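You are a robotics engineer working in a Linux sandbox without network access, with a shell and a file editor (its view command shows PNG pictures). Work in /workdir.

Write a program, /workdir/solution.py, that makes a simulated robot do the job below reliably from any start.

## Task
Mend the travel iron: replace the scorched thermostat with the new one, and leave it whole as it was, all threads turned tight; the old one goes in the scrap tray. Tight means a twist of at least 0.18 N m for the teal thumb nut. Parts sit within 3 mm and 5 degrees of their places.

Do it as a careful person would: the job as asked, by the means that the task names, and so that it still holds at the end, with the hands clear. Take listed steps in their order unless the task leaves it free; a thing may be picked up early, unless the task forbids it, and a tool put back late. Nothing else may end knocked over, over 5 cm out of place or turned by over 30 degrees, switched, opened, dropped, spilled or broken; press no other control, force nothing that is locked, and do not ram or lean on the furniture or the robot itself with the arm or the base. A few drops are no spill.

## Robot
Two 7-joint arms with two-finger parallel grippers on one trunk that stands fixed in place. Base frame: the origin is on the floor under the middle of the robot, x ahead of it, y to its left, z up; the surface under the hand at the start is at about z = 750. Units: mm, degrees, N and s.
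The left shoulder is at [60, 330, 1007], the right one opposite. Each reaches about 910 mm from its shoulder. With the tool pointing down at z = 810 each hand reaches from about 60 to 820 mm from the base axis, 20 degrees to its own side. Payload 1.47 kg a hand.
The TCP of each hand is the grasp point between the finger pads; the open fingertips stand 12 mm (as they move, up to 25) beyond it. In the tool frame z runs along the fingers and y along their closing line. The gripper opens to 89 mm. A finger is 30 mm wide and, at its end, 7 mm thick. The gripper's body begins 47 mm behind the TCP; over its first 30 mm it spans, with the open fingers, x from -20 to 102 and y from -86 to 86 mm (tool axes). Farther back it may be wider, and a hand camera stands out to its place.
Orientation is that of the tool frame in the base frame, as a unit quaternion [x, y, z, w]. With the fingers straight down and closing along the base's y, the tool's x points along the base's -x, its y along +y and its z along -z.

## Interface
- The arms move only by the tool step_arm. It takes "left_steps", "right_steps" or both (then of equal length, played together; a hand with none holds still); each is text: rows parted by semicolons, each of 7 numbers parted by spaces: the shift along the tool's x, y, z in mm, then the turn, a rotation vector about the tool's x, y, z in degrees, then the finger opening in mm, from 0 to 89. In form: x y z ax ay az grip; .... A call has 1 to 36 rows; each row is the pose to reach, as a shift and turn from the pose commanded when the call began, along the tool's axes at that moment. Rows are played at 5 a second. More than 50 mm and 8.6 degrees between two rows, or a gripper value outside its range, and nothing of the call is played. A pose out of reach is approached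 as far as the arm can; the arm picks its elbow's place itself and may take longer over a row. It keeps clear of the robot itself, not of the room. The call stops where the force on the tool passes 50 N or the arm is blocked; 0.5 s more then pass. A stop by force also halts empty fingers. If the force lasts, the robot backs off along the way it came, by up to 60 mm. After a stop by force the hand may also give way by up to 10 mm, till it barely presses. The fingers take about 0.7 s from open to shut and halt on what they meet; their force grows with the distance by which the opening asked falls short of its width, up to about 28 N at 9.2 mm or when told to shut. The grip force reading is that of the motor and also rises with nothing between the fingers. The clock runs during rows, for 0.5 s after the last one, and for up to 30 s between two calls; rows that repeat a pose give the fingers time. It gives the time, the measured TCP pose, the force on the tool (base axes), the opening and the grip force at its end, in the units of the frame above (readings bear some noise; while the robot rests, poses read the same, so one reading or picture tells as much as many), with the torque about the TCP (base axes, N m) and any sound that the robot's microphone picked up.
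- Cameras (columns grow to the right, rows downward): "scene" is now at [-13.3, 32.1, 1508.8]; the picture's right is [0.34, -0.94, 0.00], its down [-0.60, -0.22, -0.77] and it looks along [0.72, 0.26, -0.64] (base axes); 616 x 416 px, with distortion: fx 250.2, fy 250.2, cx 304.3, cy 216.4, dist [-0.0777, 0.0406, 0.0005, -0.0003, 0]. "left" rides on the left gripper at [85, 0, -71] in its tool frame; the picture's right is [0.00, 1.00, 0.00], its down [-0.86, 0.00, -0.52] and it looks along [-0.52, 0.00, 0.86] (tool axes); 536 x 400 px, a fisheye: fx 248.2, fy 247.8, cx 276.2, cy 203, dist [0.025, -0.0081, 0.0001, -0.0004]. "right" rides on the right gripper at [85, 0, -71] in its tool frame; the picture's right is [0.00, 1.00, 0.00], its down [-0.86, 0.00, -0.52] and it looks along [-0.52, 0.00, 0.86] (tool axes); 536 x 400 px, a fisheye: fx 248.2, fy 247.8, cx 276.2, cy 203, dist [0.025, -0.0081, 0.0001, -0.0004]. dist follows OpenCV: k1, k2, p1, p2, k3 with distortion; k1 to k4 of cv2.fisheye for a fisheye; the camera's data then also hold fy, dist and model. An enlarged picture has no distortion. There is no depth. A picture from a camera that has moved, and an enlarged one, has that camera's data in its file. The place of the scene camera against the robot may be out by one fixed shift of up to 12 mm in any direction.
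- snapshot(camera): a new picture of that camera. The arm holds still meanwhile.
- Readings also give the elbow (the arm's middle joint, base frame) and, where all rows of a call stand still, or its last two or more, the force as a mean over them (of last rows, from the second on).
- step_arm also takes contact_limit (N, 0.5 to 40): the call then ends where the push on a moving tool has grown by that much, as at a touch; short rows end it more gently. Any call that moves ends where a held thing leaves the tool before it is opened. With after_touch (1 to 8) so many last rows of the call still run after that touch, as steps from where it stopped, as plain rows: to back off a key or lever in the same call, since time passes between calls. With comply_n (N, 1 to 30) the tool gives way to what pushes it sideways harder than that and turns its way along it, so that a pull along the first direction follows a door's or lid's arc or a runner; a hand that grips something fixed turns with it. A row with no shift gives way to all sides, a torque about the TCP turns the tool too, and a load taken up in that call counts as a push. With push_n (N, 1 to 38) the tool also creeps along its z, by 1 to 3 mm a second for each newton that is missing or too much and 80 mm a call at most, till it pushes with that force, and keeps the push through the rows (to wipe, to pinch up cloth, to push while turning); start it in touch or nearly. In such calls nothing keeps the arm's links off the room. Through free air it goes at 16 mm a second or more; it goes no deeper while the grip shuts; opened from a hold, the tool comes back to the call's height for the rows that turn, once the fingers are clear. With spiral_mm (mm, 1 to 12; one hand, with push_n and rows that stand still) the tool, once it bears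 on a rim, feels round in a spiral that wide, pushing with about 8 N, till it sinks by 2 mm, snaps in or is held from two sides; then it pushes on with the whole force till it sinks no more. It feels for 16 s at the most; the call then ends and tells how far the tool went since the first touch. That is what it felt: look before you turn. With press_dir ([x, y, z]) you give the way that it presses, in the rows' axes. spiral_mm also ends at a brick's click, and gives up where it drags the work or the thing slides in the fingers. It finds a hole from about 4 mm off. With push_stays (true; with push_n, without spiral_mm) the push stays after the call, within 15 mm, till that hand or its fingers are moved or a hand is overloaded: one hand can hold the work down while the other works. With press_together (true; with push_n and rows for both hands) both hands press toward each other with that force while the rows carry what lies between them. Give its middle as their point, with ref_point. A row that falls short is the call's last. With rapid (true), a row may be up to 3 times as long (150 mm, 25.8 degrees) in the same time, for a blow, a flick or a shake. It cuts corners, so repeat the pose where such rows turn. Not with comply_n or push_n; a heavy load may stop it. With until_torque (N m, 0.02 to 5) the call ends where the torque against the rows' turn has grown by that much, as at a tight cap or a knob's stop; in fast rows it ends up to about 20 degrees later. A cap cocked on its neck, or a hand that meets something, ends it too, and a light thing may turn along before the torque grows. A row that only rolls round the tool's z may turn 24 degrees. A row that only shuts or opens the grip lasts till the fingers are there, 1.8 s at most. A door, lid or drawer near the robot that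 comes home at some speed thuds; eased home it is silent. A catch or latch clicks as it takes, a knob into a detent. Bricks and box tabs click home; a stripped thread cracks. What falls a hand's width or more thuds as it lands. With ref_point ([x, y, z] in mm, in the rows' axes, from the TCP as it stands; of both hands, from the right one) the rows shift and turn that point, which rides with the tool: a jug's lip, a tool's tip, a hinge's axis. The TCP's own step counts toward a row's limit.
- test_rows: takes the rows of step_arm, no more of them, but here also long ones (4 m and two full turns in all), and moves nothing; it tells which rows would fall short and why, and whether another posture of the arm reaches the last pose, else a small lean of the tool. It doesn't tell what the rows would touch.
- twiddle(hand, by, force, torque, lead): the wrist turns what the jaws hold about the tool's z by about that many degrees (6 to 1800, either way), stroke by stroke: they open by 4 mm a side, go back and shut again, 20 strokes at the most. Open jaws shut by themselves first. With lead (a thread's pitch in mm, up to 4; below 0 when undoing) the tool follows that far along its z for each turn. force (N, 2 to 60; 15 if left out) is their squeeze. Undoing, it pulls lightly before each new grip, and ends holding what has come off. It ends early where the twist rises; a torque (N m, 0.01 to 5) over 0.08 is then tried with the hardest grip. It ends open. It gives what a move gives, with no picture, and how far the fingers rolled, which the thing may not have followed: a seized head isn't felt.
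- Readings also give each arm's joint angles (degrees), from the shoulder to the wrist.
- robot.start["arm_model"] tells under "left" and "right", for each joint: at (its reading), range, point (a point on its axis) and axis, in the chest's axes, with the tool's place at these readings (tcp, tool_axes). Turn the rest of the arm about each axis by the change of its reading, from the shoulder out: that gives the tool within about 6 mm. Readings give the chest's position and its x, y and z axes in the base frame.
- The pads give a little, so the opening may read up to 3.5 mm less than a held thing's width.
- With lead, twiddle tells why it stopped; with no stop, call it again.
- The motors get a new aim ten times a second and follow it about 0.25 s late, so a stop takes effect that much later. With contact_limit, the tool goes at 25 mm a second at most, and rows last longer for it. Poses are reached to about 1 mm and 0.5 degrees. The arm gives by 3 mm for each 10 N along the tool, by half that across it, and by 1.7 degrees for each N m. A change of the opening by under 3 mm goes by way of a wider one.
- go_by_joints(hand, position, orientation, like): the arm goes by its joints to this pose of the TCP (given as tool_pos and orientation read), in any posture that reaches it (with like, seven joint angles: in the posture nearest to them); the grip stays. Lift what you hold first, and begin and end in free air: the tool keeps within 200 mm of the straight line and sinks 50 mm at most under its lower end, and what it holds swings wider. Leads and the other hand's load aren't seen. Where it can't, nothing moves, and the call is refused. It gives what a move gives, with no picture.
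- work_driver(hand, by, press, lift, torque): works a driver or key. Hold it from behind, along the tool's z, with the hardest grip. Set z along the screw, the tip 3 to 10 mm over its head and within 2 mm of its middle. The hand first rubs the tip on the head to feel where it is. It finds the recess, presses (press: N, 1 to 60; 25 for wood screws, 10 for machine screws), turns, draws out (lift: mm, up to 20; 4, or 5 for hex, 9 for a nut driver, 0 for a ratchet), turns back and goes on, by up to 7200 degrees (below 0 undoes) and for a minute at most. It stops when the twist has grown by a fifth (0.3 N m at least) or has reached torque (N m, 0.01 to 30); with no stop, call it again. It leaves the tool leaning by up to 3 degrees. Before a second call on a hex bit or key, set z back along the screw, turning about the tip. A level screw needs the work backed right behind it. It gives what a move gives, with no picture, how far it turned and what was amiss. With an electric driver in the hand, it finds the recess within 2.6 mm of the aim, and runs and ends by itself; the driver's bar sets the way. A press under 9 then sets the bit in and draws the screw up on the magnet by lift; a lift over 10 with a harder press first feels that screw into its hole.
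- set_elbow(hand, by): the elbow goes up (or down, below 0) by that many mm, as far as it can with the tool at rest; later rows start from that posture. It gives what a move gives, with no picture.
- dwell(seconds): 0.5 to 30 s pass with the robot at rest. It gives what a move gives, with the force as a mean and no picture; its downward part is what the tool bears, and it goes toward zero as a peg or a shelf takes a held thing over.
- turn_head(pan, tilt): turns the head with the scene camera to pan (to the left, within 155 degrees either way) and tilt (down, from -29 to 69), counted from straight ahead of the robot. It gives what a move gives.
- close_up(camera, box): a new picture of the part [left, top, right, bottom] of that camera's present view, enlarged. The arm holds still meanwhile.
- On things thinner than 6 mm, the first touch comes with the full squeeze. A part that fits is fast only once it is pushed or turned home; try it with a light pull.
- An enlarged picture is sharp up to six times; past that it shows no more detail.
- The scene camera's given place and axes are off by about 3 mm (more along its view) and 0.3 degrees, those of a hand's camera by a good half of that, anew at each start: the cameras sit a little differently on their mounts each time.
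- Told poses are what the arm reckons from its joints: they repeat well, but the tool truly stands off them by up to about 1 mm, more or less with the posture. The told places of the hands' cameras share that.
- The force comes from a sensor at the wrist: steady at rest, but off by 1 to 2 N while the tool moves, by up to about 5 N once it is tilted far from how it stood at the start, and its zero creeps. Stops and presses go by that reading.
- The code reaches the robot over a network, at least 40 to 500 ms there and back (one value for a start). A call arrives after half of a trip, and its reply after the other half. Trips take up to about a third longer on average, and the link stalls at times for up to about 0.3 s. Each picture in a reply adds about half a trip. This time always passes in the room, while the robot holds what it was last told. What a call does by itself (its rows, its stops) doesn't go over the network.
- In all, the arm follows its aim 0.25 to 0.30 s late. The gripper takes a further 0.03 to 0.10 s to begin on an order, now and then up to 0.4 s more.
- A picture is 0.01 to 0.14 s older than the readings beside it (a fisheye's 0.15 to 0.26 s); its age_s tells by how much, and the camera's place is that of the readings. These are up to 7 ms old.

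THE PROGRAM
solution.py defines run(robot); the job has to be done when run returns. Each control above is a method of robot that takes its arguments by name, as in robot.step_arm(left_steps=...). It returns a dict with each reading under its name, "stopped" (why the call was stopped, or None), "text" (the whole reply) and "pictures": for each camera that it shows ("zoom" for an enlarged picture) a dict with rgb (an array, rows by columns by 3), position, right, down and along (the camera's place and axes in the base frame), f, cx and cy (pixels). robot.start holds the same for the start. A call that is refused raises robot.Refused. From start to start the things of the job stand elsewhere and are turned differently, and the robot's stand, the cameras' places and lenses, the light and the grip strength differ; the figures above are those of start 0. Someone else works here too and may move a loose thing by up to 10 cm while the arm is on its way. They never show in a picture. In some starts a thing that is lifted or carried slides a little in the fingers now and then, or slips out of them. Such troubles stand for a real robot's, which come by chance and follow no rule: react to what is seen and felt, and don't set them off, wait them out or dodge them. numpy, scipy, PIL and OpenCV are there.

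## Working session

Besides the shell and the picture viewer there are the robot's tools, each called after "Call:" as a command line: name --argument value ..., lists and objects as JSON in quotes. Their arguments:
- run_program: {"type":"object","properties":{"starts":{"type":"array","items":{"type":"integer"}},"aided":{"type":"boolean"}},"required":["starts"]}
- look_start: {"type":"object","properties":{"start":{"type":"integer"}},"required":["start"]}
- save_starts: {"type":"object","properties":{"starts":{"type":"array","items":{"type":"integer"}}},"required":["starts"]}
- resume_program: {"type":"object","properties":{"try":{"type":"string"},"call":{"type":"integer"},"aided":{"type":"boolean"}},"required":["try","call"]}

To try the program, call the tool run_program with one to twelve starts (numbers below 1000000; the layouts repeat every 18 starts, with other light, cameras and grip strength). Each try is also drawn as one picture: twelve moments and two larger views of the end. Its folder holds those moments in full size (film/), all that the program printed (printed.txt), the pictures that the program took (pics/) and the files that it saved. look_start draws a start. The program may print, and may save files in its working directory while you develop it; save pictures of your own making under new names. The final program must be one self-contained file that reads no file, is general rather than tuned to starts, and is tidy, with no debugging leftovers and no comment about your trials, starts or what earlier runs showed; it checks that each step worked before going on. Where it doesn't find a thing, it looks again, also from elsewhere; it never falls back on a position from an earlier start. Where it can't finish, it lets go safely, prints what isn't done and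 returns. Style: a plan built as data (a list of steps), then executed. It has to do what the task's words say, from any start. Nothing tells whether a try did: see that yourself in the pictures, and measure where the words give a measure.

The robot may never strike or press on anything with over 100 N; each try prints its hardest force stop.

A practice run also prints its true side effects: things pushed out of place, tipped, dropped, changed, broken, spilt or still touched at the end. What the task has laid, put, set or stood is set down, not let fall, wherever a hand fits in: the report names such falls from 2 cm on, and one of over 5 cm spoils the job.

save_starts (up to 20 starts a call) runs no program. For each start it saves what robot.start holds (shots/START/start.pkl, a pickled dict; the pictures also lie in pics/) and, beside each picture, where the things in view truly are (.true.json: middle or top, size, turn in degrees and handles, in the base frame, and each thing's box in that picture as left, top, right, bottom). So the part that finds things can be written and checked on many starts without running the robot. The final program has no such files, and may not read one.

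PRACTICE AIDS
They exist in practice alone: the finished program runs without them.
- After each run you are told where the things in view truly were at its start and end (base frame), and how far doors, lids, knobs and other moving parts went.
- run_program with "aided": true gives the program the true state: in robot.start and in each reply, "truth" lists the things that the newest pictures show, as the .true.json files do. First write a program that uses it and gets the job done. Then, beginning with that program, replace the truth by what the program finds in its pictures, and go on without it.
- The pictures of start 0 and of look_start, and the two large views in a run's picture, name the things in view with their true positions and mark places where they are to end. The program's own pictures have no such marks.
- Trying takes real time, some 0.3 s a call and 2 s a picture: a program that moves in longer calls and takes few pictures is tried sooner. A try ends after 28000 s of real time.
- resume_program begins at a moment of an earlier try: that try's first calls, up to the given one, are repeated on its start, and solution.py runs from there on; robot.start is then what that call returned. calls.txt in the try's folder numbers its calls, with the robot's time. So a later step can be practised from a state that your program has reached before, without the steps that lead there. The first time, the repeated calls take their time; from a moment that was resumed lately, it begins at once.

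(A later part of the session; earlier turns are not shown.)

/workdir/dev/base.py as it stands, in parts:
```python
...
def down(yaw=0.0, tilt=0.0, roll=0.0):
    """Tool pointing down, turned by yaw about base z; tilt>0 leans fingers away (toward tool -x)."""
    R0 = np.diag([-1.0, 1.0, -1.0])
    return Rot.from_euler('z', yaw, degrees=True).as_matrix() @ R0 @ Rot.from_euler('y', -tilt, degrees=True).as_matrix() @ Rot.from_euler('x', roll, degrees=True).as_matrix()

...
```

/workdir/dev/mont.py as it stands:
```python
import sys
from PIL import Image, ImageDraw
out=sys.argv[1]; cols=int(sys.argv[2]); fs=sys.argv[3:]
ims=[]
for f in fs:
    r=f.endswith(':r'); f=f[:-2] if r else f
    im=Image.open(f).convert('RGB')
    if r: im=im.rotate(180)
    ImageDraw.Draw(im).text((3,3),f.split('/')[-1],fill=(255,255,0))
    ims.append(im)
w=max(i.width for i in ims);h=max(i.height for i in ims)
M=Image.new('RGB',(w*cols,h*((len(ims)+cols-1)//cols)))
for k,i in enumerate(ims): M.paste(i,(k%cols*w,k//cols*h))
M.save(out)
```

View /tmp/m.png

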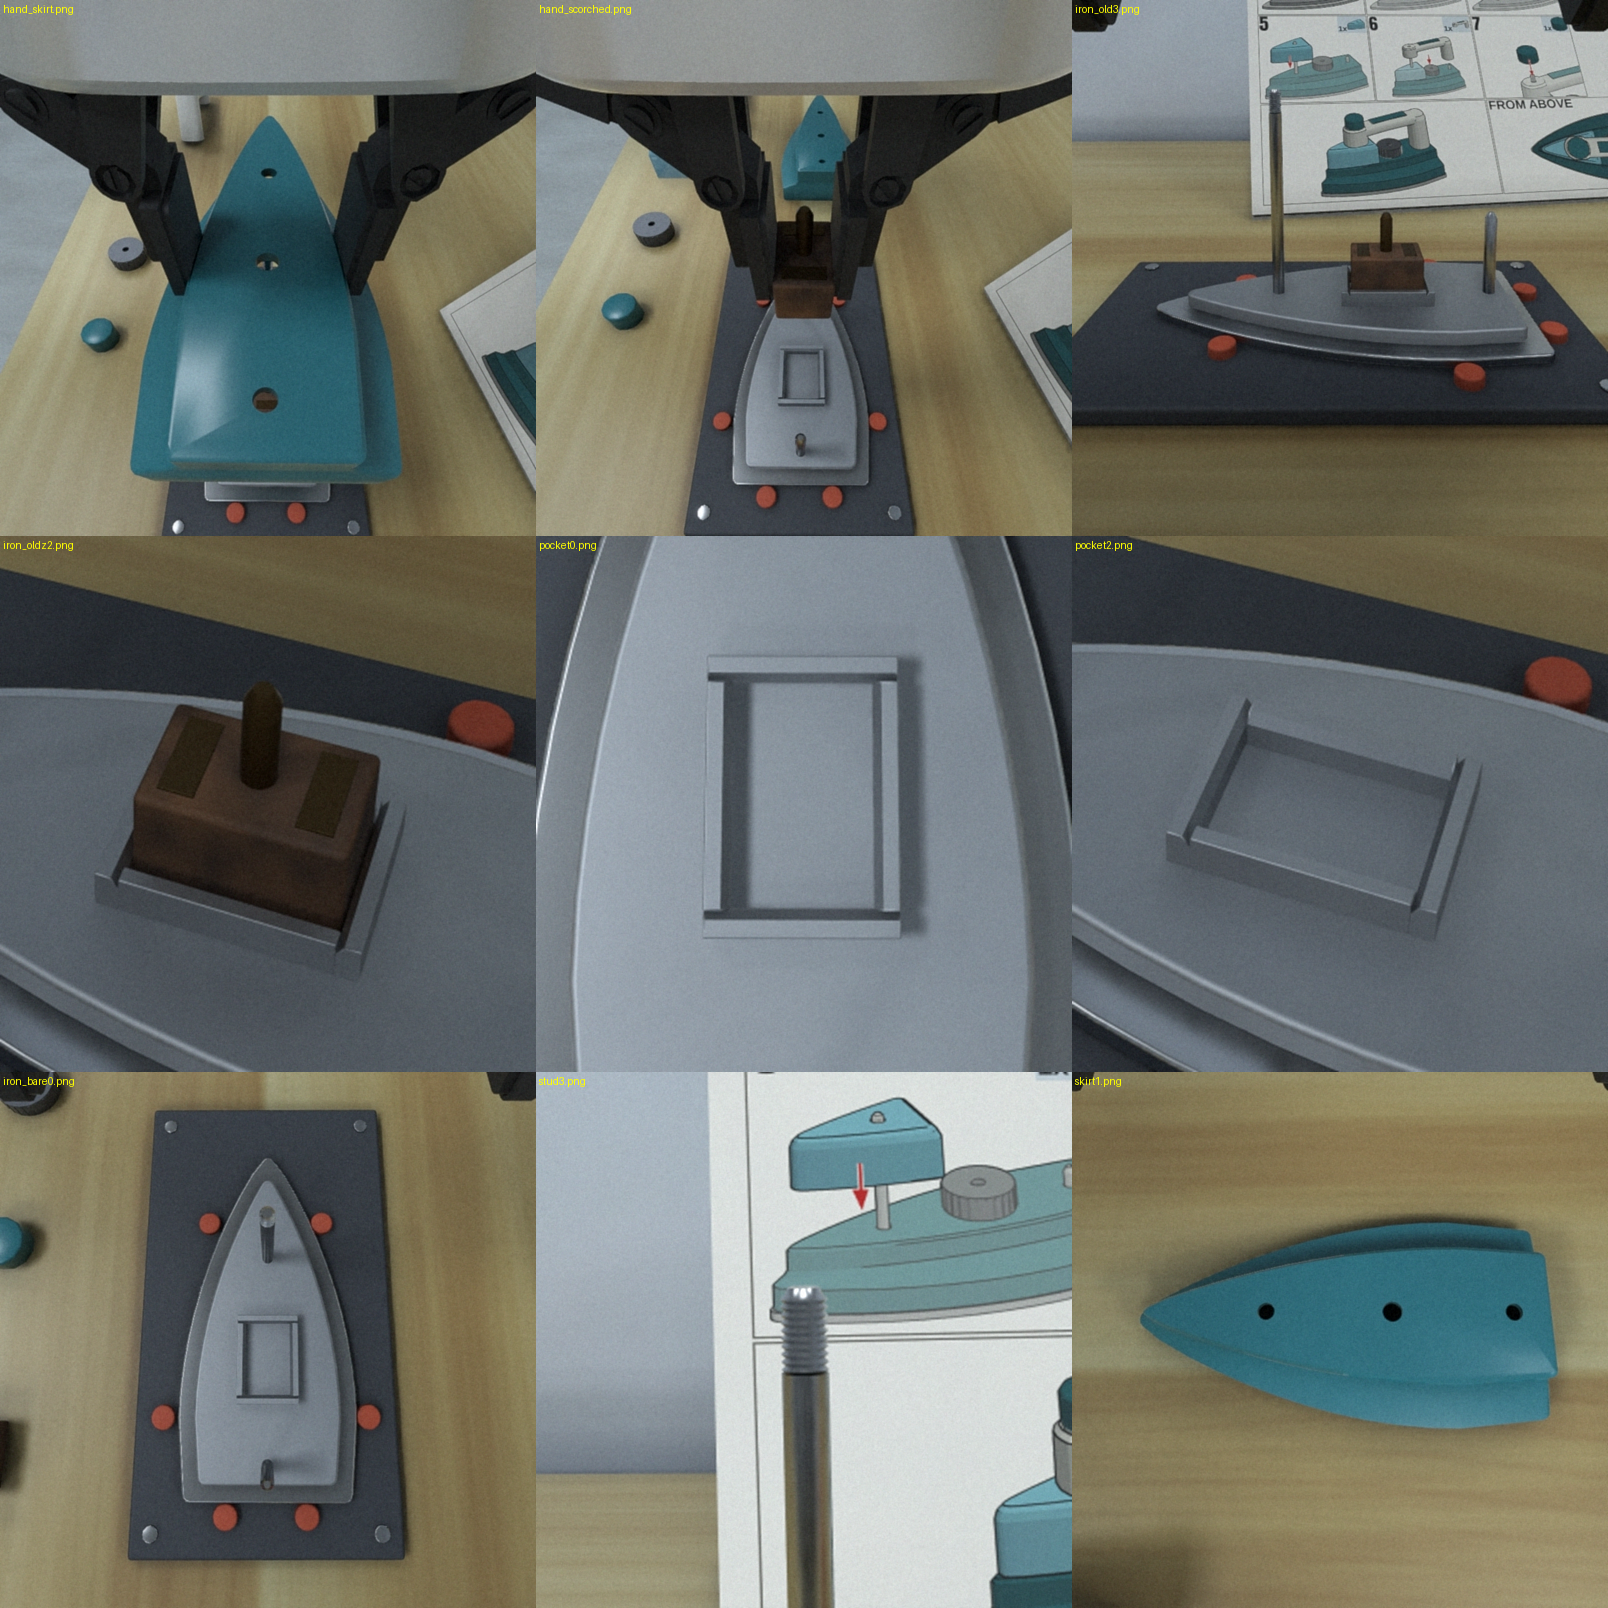

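```bash
cd /workdir
python3 - <<'EOF'
import sys; sys.path.insert(0,'dev')
from base import *
np.set_printoptions(precision=2,suppress=True,linewidth=200)
for s in range(0,6):
    d=pickle.load(open(f'shots/{s}/start.pkl','rb'))
    for h in ('left','right'):
        p=d['pictures'][h]; R=Rot.from_quat(d[h+'_orientation']).as_matrix()
        print(s,h,R.T@(p['position']-d[h+'_tool_pos']),R.T@p['along']*100,p['f'],p['fy'],p['cx'],p['cy'],p['rgb'].shape)
    p=d['pictures']['scene']; print(p['f'],p['cx'],p['cy'],p['rgb'].shape)
import glob
for f in sorted(glob.glob('runs/006_start0/*.pkl'))[::6]:
    p=pickle.load(open(f,'rb')); d=p['state']; h='left'; R=Rot.from_quat(d[h+'_orientation']).as_matrix()
    print(f,R.T@(p['position']-d[h+'_tool_pos']),R.T@p['along']*100,R.T@p['right']*100,p['f'],p['cx'],p['cy'],p['rgb'].shape)
EOF
cd runs/006_start0; python3 ../../dev/mont.py /tmp/m.png 3 handle0.png:r handle1.png:r tank0.png:r tank1.png:r wheel0.png:r nut0.png:r
```

```text
0 left [ 85.9   -0.77 -70.  ] [-51.53   0.04  85.7 ] 248.2 247.8 276.2 203.0 (400, 536, 3)
0 right [ 85.3  -0.9 -70.4] [-51.55   0.11  85.69] 248.2 247.8 276.2 203.0 (400, 536, 3)
250.2 304.3 216.4 (416, 616, 3)
1 left [ 84.32   0.8  -70.24] [-51.53   0.08  85.7 ] 248.2 247.8 276.2 203.0 (400, 536, 3)
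1 right [ 84.9   0.7 -70.4] [-51.62   0.1   85.65] 248.2 247.8 276.2 203.0 (400, 536, 3)
259.6 304.3 216.4 (416, 616, 3)
2 left [ 85.7    1.23 -70.2 ] [-51.69  -0.11  85.61] 248.2 247.8 276.2 203.0 (400, 536, 3)
2 right [ 86.4    0.44 -70.4 ] [-51.68  -0.26  85.61] 248.2 247.8 276.2 203.0 (400, 536, 3)
275.8 304.3 216.4 (416, 616, 3)
3 left [ 86.6   -0.07 -70.  ] [-51.63   0.18  85.64] 248.2 247.8 276.2 203.0 (400, 536, 3)
3 right [ 85.86  -0.61 -70.47] [-51.65   0.2   85.62] 248.2 247.8 276.2 203.0 (400, 536, 3)
298.7 304.3 216.4 (416, 616, 3)
4 left [ 86.2    0.03 -70.  ] [-51.76   0.04  85.56] 248.2 247.8 276.2 203.0 (400, 536, 3)
4 right [ 86.3   -0.57 -70.4 ] [-51.73   0.01  85.58] 248.2 247.8 276.2 203.0 (400, 536, 3)
272.9 304.3 216.4 (416, 616, 3)
5 left [ 84.92  -1.2  -70.34] [-51.56  -0.03  85.69] 248.2 247.8 276.2 203.0 (400, 536, 3)
5 right [ 84.34  -0.9  -70.53] [-51.68  -0.15  85.61] 248.2 247.8 276.2 203.0 (400, 536, 3)
336.3 304.3 216.4 (416, 616, 3)
runs/006_start0/hand_scorched.pkl [ 86.     1.04 -69.98] [-51.7    0.14  85.61] [ -0.07 100.    -0.19] 314.9 268.3 206.9 (536, 536, 3)
runs/006_start0/handle4.pkl [ 84.54  -1.   -69.1 ] [-51.82  -0.19  85.53] [  0.01 100.     0.22] 780.6 270.7 456.5 (536, 536, 3)
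runs/006_start0/iron_old1.pkl [ 86.39   0.43 -70.26] [-51.76   0.16  85.56] [  0.01 100.    -0.18] 549.9 265.4 416.3 (536, 536, 3)
runs/006_start0/iron_oldz3.pkl [ 85.95  -1.23 -70.85] [-51.62   0.22  85.64] [  0.04 100.    -0.24] 1718.6 418.0 710.3 (536, 536, 3)
runs/006_start0/pocket0.pkl [ 86.47   1.23 -69.92] [-51.83   0.17  85.51] [  0.01 100.    -0.2 ] 1741.6 269.2 812.3 (536, 536, 3)
runs/006_start0/scorched0.pkl [ 85.46  -1.11 -69.92] [-51.59   0.02  85.67] [  0.06 100.     0.  ] 1999.5 319.4 457.5 (536, 536, 3)
runs/006_start0/seat_skirt.pkl [ 85.9    1.14 -70.09] [-51.82   0.17  85.53] [  0.15 100.    -0.1 ] 314.9 268.3 206.9 (536, 536, 3)
runs/006_start0/stud0.pkl [ 85.46   1.01 -69.83] [-51.83   0.09  85.52] [  0.14 100.    -0.03] 1999.5 265.2 353.9 (536, 536, 3)
runs/006_start0/tank2.pkl [ 86.01   0.76 -70.09] [-51.73   0.02  85.58] [ -0.03 100.    -0.05] 1268.0 263.2 546.3 (536, 536, 3)
runs/006_start0/wheel3.pkl [ 83.54   0.56 -70.25] [-51.78  -0.02  85.55] [  0.02 100.     0.02] 1999.5 252.4 705.4 (536, 536, 3)
```

View /tmp/m.png

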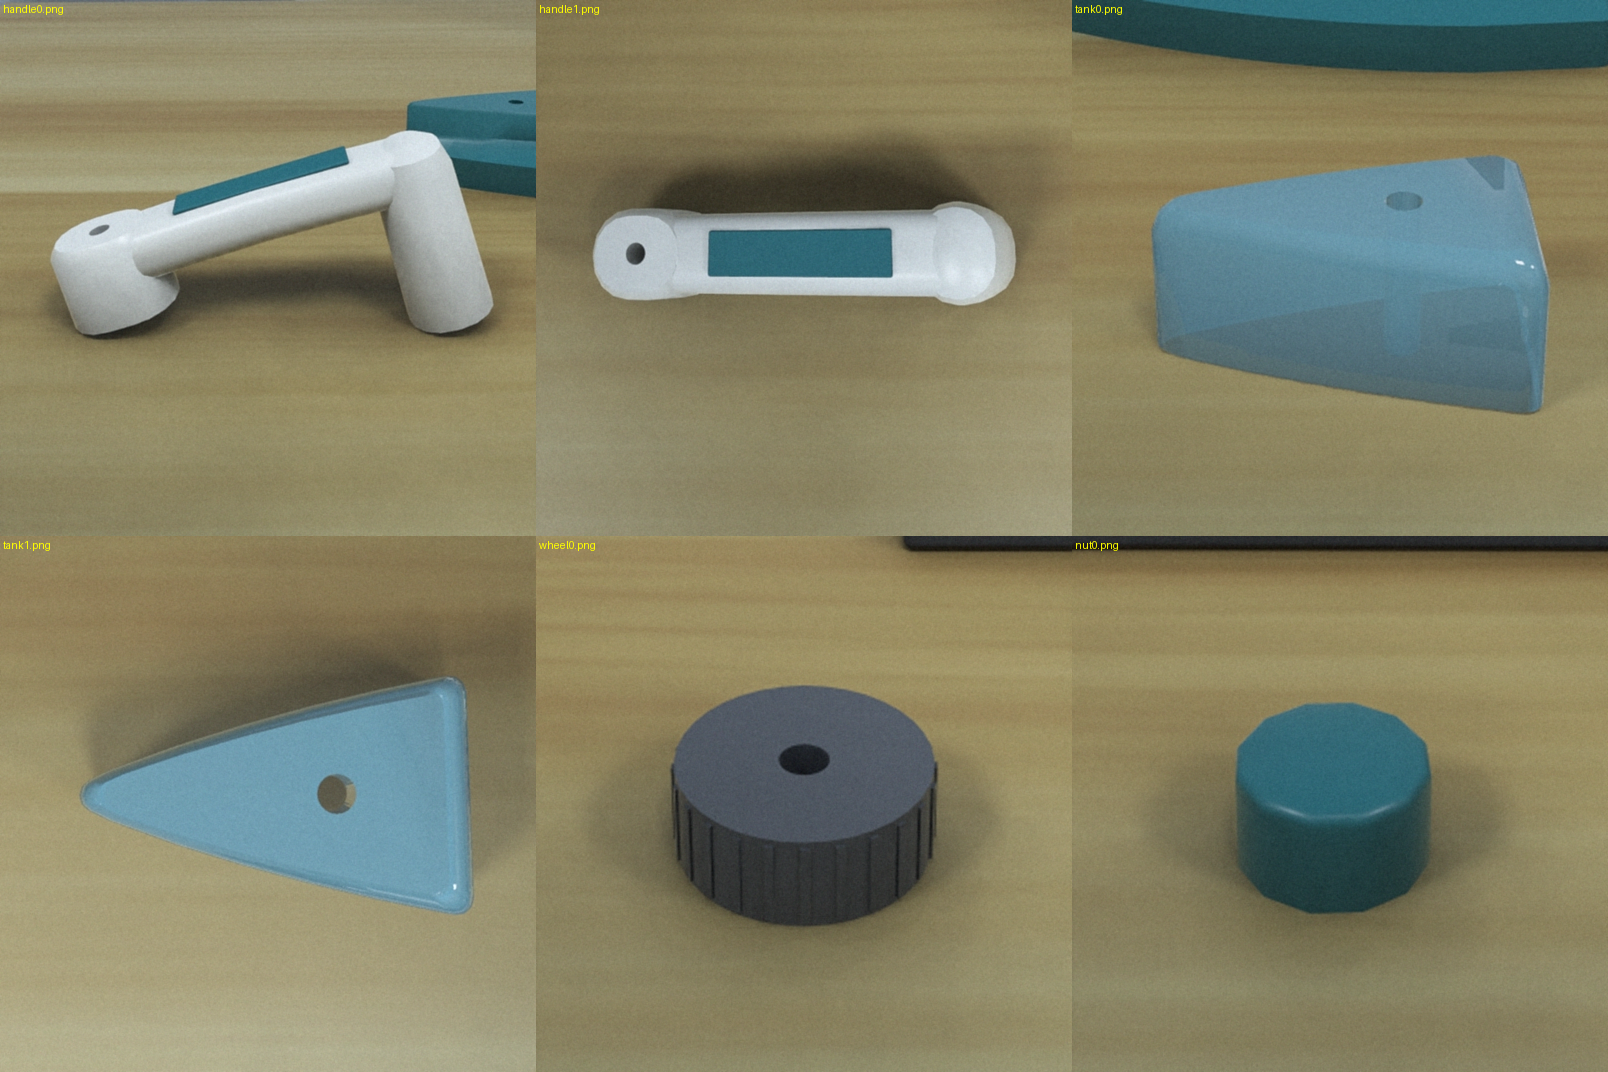

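```bash
cd /workdir && python3 - <<'EOF'
import sys; sys.path.insert(0,'dev')
from base import *
T=[]
for s in range(12):
    d=pickle.load(open(f'shots/{s}/start.pkl','rb'))
    for h in ('left','right'):
        im=d['pictures'][h]['rgb']
        c=cv2.resize(im[235:285,362:412],None,fx=4,fy=4,interpolation=cv2.INTER_CUBIC)
        c[::40,:]=255;c[:,::40]=255
        cv2.putText(c,f'{s}{h[0]}',(150,20),0,.5,(255,0,0),1);T.append(c)
Image.fromarray(np.vstack([np.hstack(T[i:i+6]) for i in range(0,24,6)])).save('/tmp/m.png')
EOF
```

```text
(no output)
```

View /tmp/m.png

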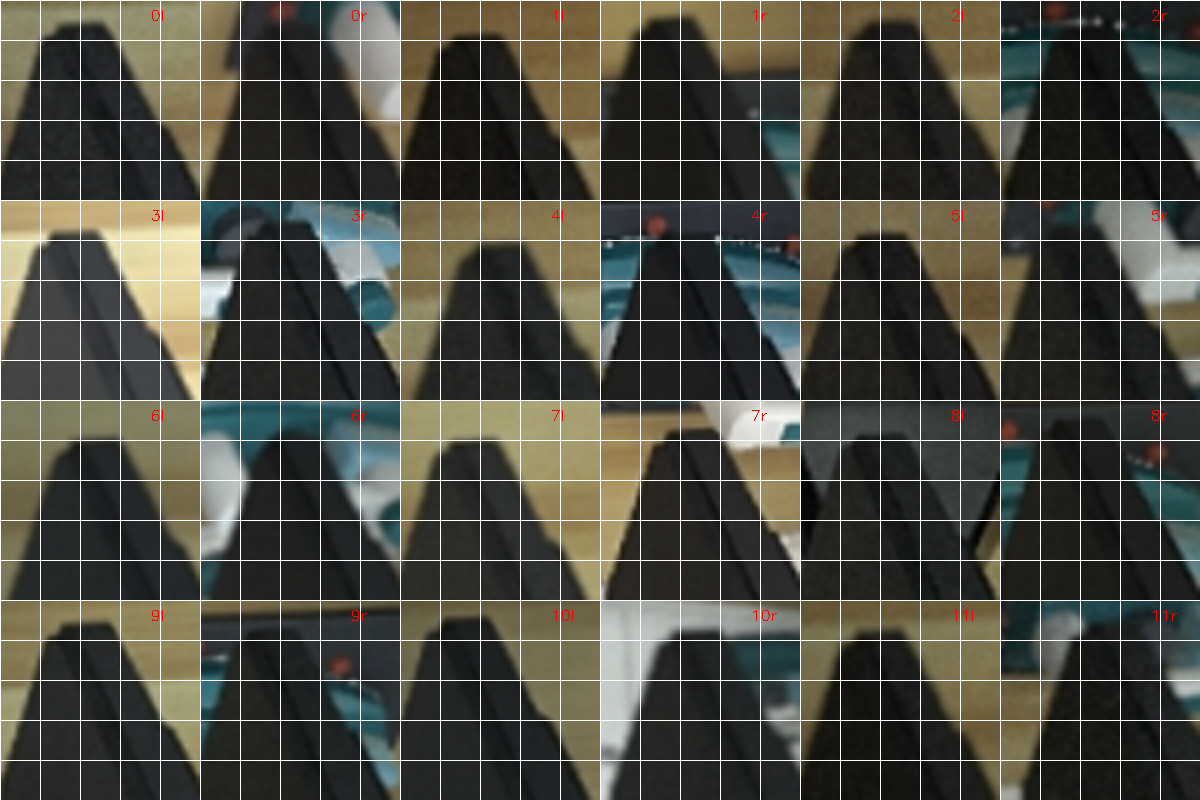

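```bash
mkdir -p /workdir/src && cd /workdir && cat > src/a_geom.py <<'EOF'
"""Mend the travel iron: swap the scorched thermostat for the new one.

The job is the list of steps in PLAN.  Things are located by fitting their
shapes to the edges in enlarged pictures, and each step checks its result.
Units are mm, degrees and N; a pose is a 4 x 4 matrix.
"""
import itertools
from dataclasses import dataclass

import cv2
import numpy as np
from scipy.spatial import ConvexHull
from scipy.spatial.transform import Rotation


class Trouble(Exception):
    """Something did not work."""


# ---------------------------------------------------------------- poses

def shift(x=0.0, y=0.0, z=0.0):
    pose = np.eye(4)
    pose[:3, 3] = x, y, z
    return pose


def turn(x=0.0, y=0.0, z=0.0):
    """The pose of a rotation vector."""
    pose = np.eye(4)
    pose[:3, :3] = cv2.Rodrigues(np.radians([x, y, z]))[0]
    return pose


def nudge(six):
    return shift(*six[:3]) @ turn(*six[3:])


def six_of(pose):
    """The shift and the rotation vector of a pose."""
    return np.r_[pose[:3, 3], Rotation.from_matrix(pose[:3, :3]).as_rotvec(degrees=True)]


def inv(pose):
    return np.linalg.inv(pose)


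def apply(pose, points):
    return np.asarray(points, float) @ pose[:3, :3].T + pose[:3, 3]


def norm(vectors):
    return np.linalg.norm(vectors, axis=-1)


def angle(a, b):
    return np.degrees(np.arctan2(norm(np.cross(a, b)), np.dot(a, b)))


def heading(vector):
    return np.degrees(np.arctan2(vector[1], vector[0]))


def wrap(degrees, period=360.0):
    return (degrees + period / 2) % period - period / 2


def swing(a, b):
    """The least turn that takes direction a to direction b."""
    axis = np.cross(a, b)
    if norm(axis) < 1e-9:
        axis = np.cross(a, np.roll(a, 1) * (1, -1, 1))
    return turn(*(axis / norm(axis) * angle(a, b)))


def about(point, motion):
    """The same turn, about a point."""
    return shift(*point) @ motion @ shift(*-np.asarray(point, float))


UP = np.array([0.0, 0.0, 1.0])
DOWNWARD = np.diag([-1.0, 1.0, -1.0, 1.0])  # fingers down, closing along y


# ---------------------------------------------------------------- shapes

def oval(a, b=None, x=0.0, y=0.0, power=2.0, sides=24):
    """Outline of a circle, an ellipse or (power over 2) a squarish ellipse."""
    t = np.arange(sides) * 2 * np.pi / sides
    unit = np.c_[np.cos(t), np.sin(t)].round(9)
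    return np.sign(unit) * np.abs(unit) ** (2 / power) * (a, b or a) + (x, y)


def oblong(a, b, x=0.0, y=0.0, corner=0.0):
    """Outline of a rectangle with half sides a and b."""
    points = []
    for k, (sx, sy) in enumerate([(1, 1), (-1, 1), (-1, -1), (1, -1)]):
        for t in np.radians(90 * k + np.array([0, 30, 60, 90] if corner else [0])):
            points.append((x + sx * (a - corner) + corner * np.cos(t),
                           y + sy * (b - corner) + corner * np.sin(t)))
    return np.array(points)


def boat(xs, half_widths):
    """Outline that is symmetric about the x axis."""
    side = np.c_[xs, half_widths]
    return np.r_[side, side[::-1] * (1, -1)]


def level(outline, *heights):
    return np.vstack([np.c_[outline, np.full(len(outline), z)] for z in heights])


def block(xs, ys, zs):
    return np.array(list(itertools.product(xs, ys, zs)), float)


class Shape:
    """Convex solids and the marks on them, with points sampled along all edges."""

    def __init__(self, solids, marks=(), spacing=2.0):
        self.solids, self.marks = list(solids), list(marks)
        self.corners = np.vstack(self.solids)
        self.middle = (self.corners.min(0) + self.corners.max(0)) / 2
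        self.radius = norm(self.corners - self.middle).max()
        edges, planes = [], []
        for solid in self.solids:
            hull = ConvexHull(solid)
            planes.append(np.unique(hull.equations.round(5), axis=0))
            for face, neighbours in enumerate(hull.neighbors):
                for k, other in enumerate(neighbours):
                    n, m = hull.equations[[face, other], :3]
                    if face < other and n @ m < 0.99999:
                        edges.append((*solid[np.delete(hull.simplices[face], k)], n, m))
        for mark in self.marks:
            edges += [(a, b, UP, -UP) for a, b in zip(mark, np.roll(mark, 1, 0))]
        self.planes = np.vstack(planes)
        self.first_planes = np.cumsum([0] + [len(p) for p in planes[:-1]])
        a, b, n, m = np.array(edges).transpose(1, 0, 2)
        lengths = norm(b - a)
        counts = np.ceil(lengths / spacing).astype(int)
        edge = np.repeat(np.arange(len(a)), counts)
        part = np.concatenate([(np.arange(c) + 0.5) / c for c in counts])
        self.points = a[edge] + (b - a)[edge] * part[:, None]
        self.tangents = ((b - a) / lengths[:, None])[edge]
        self.normals = np.stack([n[edge], m[edge]])
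        self.weights = (lengths / counts / spacing)[edge]

    def depth(self, points):
        """How far each point lies inside (below 0: at least that far outside)."""
        beyond = points @ self.planes[:, :3].T + self.planes[:, 3]
        return -np.maximum.reduceat(beyond, self.first_planes, axis=1).min(1)

    def hides(self, eye, points, margin):
        """Whether the shape, grown by margin, lies between the eye and each point."""
        start = self.planes[:, :3] @ eye + self.planes[:, 3] - margin
        rate = (points - eye) @ self.planes[:, :3].T + 1e-12
        crossing = -start / rate
        enter = np.maximum.reduceat(np.where(rate < 0, crossing, 0), self.first_planes, axis=1)
        leave = np.minimum.reduceat(np.where(rate > 0, crossing, 1), self.first_planes, axis=1)
        return (enter < np.minimum(leave, 1)).any(1)

    def outline(self, eye):
        """Indices of the edge points that the eye sees as outline or mark."""
        facing = (self.normals * (eye - self.points)).sum(2) > 0
        index = np.flatnonzero(facing[0] != facing[1])
        return index[~self.hides(eye, self.points[index], -0.05)]


def joined(*placed, spacing=2.5):
    """One shape made of (shape, pose) pairs."""
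    return Shape([apply(pose, s) for shape, pose in placed for s in shape.solids],
                 [apply(pose, m) for shape, pose in placed for m in shape.marks], spacing)


EOF
cat > src/c_vision.py <<'EOF'
# ---------------------------------------------------------------- pictures

class View:
    """An enlarged picture, its camera's pose and the (shape, pose) pairs in its way."""

    def __init__(self, picture, camera, blockers=()):
        self.rgb = picture["rgb"]
        self.f = picture["f"]
        self.centre = np.array([picture["cx"], picture["cy"]])
        self.size = np.array(self.rgb.shape[1::-1])
        self.camera = camera
        self.blockers = list(blockers)
        smooth = cv2.GaussianBlur(self.rgb.astype(np.float32), (0, 0), 0.9)
        self.smooth = smooth * (120 / np.percentile(smooth[..., 1], 75))
        r, g, b = np.moveaxis(self.smooth, 2, 0)
        self.tones = np.dstack([(r + g + b) / 3, 1.5 * (r - g), 1.5 * (g - b)])

    def pixels(self, seen, points):
        """Pixels of points given in a frame whose pose in the camera's frame is seen."""
        p = apply(seen, points)
        return self.f * p[..., :2] / np.maximum(p[..., 2:], 1) + self.centre

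    def inside(self, pixels, border=3):
        return ((pixels >= border) & (pixels < self.size - 1 - border)).all(-1)

    def unhidden(self, points):
        """Which of these points (base frame) no blocker hides."""
        free = np.ones(len(points), bool)
        for shape, pose in self.blockers:
            back = inv(pose)
            free[free] = ~shape.hides(apply(back, self.camera[:3, 3]), apply(back, points[free]), 0.7)
        return free

    def contour(self, shape, seen):
        """The visible edge points of a shape: their indices, pixels and normals."""
        index = shape.outline(inv(seen)[:3, 3])
        index = index[self.inside(self.pixels(seen, shape.points[index]))]
        index = index[self.unhidden(apply(self.camera @ seen, shape.points[index]))]
        at = self.pixels(seen, shape.points[index])
        along = self.pixels(seen, shape.points[index] + 0.1 * shape.tangents[index]) - at
        return index, at, along[:, ::-1] * (1, -1) / (norm(along)[:, None] + 1e-9)

    def edges(self, at, normals, span):
        """For each pixel, the offset along its normal and the clarity of the likeliest edge."""
        reach = int(2 * span) + 3
        steps = np.arange(-reach, reach + 1)
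        line = at[:, None] + steps[:, None] * normals[:, None]
        aside = normals[:, None, ::-1] * (1, -1)
        profile = sum(sample(self.tones, line + k * aside) for k in (-1.5, 0, 1.5)) / 3
        slope = norm(profile[:, 2:] - profile[:, :-2]) / 2
        before, here, after = slope[:, :-2], slope[:, 1:-1], slope[:, 2:]
        steps = steps[2:-2]
        peaks = here * ((here >= before) & (here > after))
        best = (peaks / (peaks + 12) * np.exp(-0.5 * (steps / span) ** 2)).argmax(1)
        a, b, c, peak = (v[np.arange(len(at)), best] for v in (before, here, after, peaks))
        offsets = steps[best] + np.clip(0.5 * (c - a) / np.maximum(2 * b - a - c, 1e-6), -1, 1)
        return offsets, np.clip((peak - 1.0) / 3.0, 0, 1)


def sample(image, pixels):
    return cv2.remap(image, pixels.astype(np.float32), None, cv2.INTER_LINEAR,
                     borderMode=cv2.BORDER_REPLICATE)


def align(sights, sigma, span):
    """Find the numbers x that lay outlines on the edges in the pictures.

    sights(x) lists (view, shape, pose in that camera's frame); x is expected within
    sigma of zero, and the edges within span mm.  Gives x and the share that fits.
    """
    sigma = np.maximum(sigma, 1e-4)
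    x, fitting = np.zeros(len(sigma)), 0.0
    for width in np.r_[np.geomspace(span, 0.5, 6), 0.5, 0.5]:
        matrix, vector = np.diag(sigma ** -2.0), -x / sigma ** 2
        varied = [sights(x + 0.01 * step) for step in np.eye(len(x))]
        good = total = 0.0
        for k, (view, shape, seen) in enumerate(sights(x)):
            index, at, normals = view.contour(shape, seen)
            if len(index) < 6:
                continue
            scale = view.f / max(np.median(apply(seen, shape.points[index])[:, 2]), 30)
            offsets, clarity = view.edges(at, normals, max(width * scale, 1.5))
            slopes = np.stack([((view.pixels(v[k][2], shape.points[index]) - at) * normals).sum(1)
                               for v in varied], 1) / 0.01
            trust = clarity / (1 + (offsets / max(0.8 * width * scale, 1.2)) ** 2) ** 2
            weights = shape.weights[index] * trust / max(0.3 * scale, 0.8) ** 2
            matrix = matrix + slopes.T @ (slopes * weights[:, None])
            vector = vector + slopes.T @ (offsets * weights)
            good += shape.weights[index] @ (np.minimum(2 * clarity, 1) * (abs(offsets) < max(0.6 * scale, 1.3)))
            total += shape.weights[index].sum()
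        x = x + np.linalg.solve(matrix, vector)
        fitting = good / max(total, 8.0)
    return x, fitting


def fit(views, shape, pose, sigma, span=2.0, axes=None):
    """Refine a pose; sigma is its doubt along and about the given axes (else the base's)."""
    frame = np.eye(4) if axes is None else axes.copy()
    frame[:3, 3] = apply(pose, shape.middle)
    local = inv(frame) @ pose
    cameras = [inv(view.camera) @ frame for view in views]
    x, fitting = align(lambda x: [(v, shape, c @ nudge(x) @ local) for v, c in zip(views, cameras)],
                       np.array(sigma, float), span)
    return frame @ nudge(x) @ local, fitting


EOF
cat > dev/models.py <<'EOF'
# parametric models for shape fitting (dev)
exec(open('/workdir/src/a_geom.py').read()); exec(open('/workdir/src/c_vision.py').read())
import pickle, json, os, glob
from PIL import Image
np.set_printoptions(precision=2, suppress=True, linewidth=200)
MOUNT = shift(85, 0, -71) @ turn(y=-31.1) @ turn(z=90)
def tool_of(st, h):
    T = shift(*st[h + '_tool_pos']); T[:3, :3] = Rotation.from_quat(st[h + '_orientation']).as_matrix(); return T
def told(p):
    T = shift(*p['position']); T[:3, :3] = np.c_[p['right'], p['down'], p['along']]; return T
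def tip(w): return np.interp(w, [0, 22, 40, 60, 75, 89], [23.5, 24.1, 23.4, 20.3, 16.7, 11.7])
def gripper(w):
    t = tip(w); S = [block([-20, 102], [-86, 86], [-77, -47])[:] * 1]
    S = [block([-20, 34], [-50, 50], [-90, -44])]
    for s in (1, -1):
        S.append(block([-15, 15], [s * w / 2, s * (w / 2 + 12)], [t - 50, t]))
        S.append(np.r_[block([-20, 20], [s * (w / 2 + 3), s * (w / 2 + 20)], [t - 32]), block([-20, 20], [s * 8, s * 70], [-50])])
    return Shape(S, spacing=50)
def load(f, h='left'):
    p = pickle.load(open(f, 'rb')); T = tool_of(p['state'], h)
    v = View(p, T @ MOUNT, [(gripper(p['state'][h + '_width']), T)]); v.tool = T; v.pic = p; v.name = os.path.basename(f); v.w = p['state'][h + '_width']
    return v
def draw(v, items, k=1):
    im = cv2.resize(v.rgb, None, fx=k, fy=k, interpolation=cv2.INTER_CUBIC)
    for shape, pose in items:
        i, at, n = v.contour(shape, inv(v.camera) @ pose)
        for a in at:
            u = np.round((a + .5) * k - .5).astype(int); im[u[1], u[0]] = (255, 0, 0); im[u[1], u[0]+1] = (255, 255, 0)
    return im[::-1, ::-1]
def mont(ims, cols, f='/tmp/m.png'):
    ims = list(ims); h = max(i.shape[0] for i in ims); w = max(i.shape[1] for i in ims)
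    M = np.zeros((h * -(-len(ims) // cols), w * cols, 3), np.uint8)
    for k, i in enumerate(ims): M[k // cols * h:k // cols * h + i.shape[0], k % cols * w:k % cols * w + i.shape[1]] = i
    Image.fromarray(M).save(f)
def ground(v, uv, z):
    uv = 535 - np.array(uv, float)
    d = v.camera[:3, :3] @ np.r_[(uv - v.centre) / v.f, 1]; c = v.camera[:3, 3]
    return c + d * (z - c[2]) / d[2]
def plane(v, uv, ax, val):
    uv = 535 - np.array(uv, float)
    d = v.camera[:3, :3] @ np.r_[(uv - v.centre) / v.f, 1]; c = v.camera[:3, 3]
    return c + d * (val - c[ax]) / d[ax]
EOF
python3 - <<'EOF'
exec(open('/workdir/dev/models.py').read())
R='/workdir/runs/006_start0/'
v=load(R+'iron_bare0.pkl'); o=np.array([643,152,750])
for n,uv,z in [('c',(156,38),758),('c',(376,38),758),('c',(128,487),758),('c',(405,487),758),('scr',(170,54),759),('scr',(149,462),759),('scr',(382,461),759),('b',(209,151),763),('b',(321,150),763),('b',(162,345),763),('b',(369,344),763),('b',(224,445),763),('b',(307,445),763),('be',(319,445),763),('tip',(267,86),763),('rear',(183,430),763),('rear',(353,430),763),('tip2',(267,108),770),('rear2',(198,412),770),('rear2',(338,412),770),('pock',(238,244),775),('pock',(298,330),775),('post',(266,410),808)]: print(n,ground(v,uv,z)-o)
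v=load('/workdir/runs/005_start0/iron_skirt0.pkl')
for n,uv,z in [('tip',(265,81),798),('r',(210,446),798),('r',(325,446),798),('m',(208,340),798),('m',(325,340),798),('m',(312,230),798),('m',(294,150),798),('rl',(178,437),776),('rl',(356,437),776),('ml',(175,330),776),('ml',(193,230),776),('ml',(224,150),776),('hole',(266,289),798),('hole',(266,408),798)]: print(n,ground(v,uv,z)-o)
v=load(R+'tank1.pkl'); o=ground(v,(335,258),782); print(o)
for uv in [(80,260),(95,275),(200,310),(330,349),(455,378),(472,365),(465,155),(452,141)]: print('tank',ground(v,uv,780)-o)
v=load(R+'handle0.pkl'); o=plane(v,(99,229),0,533.5); print(o); Rm=turn(x=17)[:3,:3]
for uv in [(52,258),(82,333),(178,290),(140,215),(176,204),(348,155),(385,143),(435,138),(452,160),(493,305),(410,318)]: print('handle',Rm@(plane(v,uv,0,533.5)-o))
v=load(R+'skirt1.pkl')
for uv in [(194,239),(320,239),(442,240)]: print('sk',ground(v,uv,785))
EOF
```

```text
c [-66.77 120.08   8.  ]
c [ 66.41 119.86   8.  ]
c [ -66.89 -116.44    8.  ]
c [  66.99 -116.37    8.  ]
scr [-57.58 109.18   9.  ]
scr [ -57.18 -105.52    9.  ]
scr [  56.36 -105.04    9.  ]
b [-32.05  48.79  13.  ]
b [30.68 49.3  13.  ]
b [-52.96 -52.12  13.  ]
b [ 52.17 -51.65  13.  ]
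b [-20.48 -97.13  13.  ]
b [ 19.73 -97.12  13.  ]
be [ 25.54 -97.12  13.  ]
tip [ 0.46 87.36 13.  ]
rear [-40.64 -90.65  13.  ]
rear [ 42.3  -90.63  13.  ]
tip2 [ 0.46 71.79 20.  ]
rear2 [-32.79 -81.29  20.  ]
rear2 [ 34.48 -81.27  20.  ]
pock [-14.43  -2.78  25.  ]
pock [ 15.63 -44.01  25.  ]
post [  0.04 -72.61  58.  ]
tip [ 0.62 78.5  48.  ]
r [-24.68 -88.07  48.  ]
r [ 24.7  -88.45  48.  ]
m [-26.32 -45.42  48.  ]
m [ 26.39 -45.89  48.  ]
m [22.17  3.01 48.  ]
m [14.58 42.07 48.  ]
rl [-41.79 -89.77  26.  ]
rl [ 41.29 -90.43  26.  ]
ml [-44.82 -42.73  26.  ]
ml [-37.23   5.58  26.  ]
ml [-21.71  47.67  26.  ]
hole [  0.06 -23.63  48.  ]
hole [ -0.47 -73.45  48.  ]
[494.39 410.46 782.  ]
tank [-0.29 46.34 -2.  ]
tank [-2.95 43.54 -2.  ]
tank [-9.15 24.4  -2.  ]
tank [-15.98   0.99  -2.  ]
tank [-21.02 -21.31  -2.  ]
tank [-18.79 -24.43  -2.  ]
tank [ 18.61 -24.42  -2.  ]
tank [ 21.2  -22.09  -2.  ]
[533.5  637.34 782.08]
handle [ 0.   18.07 -5.08]
handle [  0.    18.11 -33.64]
handle [  0.   -17.46 -28.18]
handle [  0.   -14.24   0.67]
handle [  0.   -26.51   0.84]
handle [  0.   -83.8    0.47]
handle [  0.   -96.06   0.87]
handle [   0.   -111.57   -2.21]
handle [   0.   -114.89  -10.94]
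handle [   0.   -115.38  -64.43]
handle [  0.   -87.85 -60.86]
sk [662.8  465.21 785.  ]
sk [662.6  413.99 785.  ]
sk [662.   364.42 785.  ]
```

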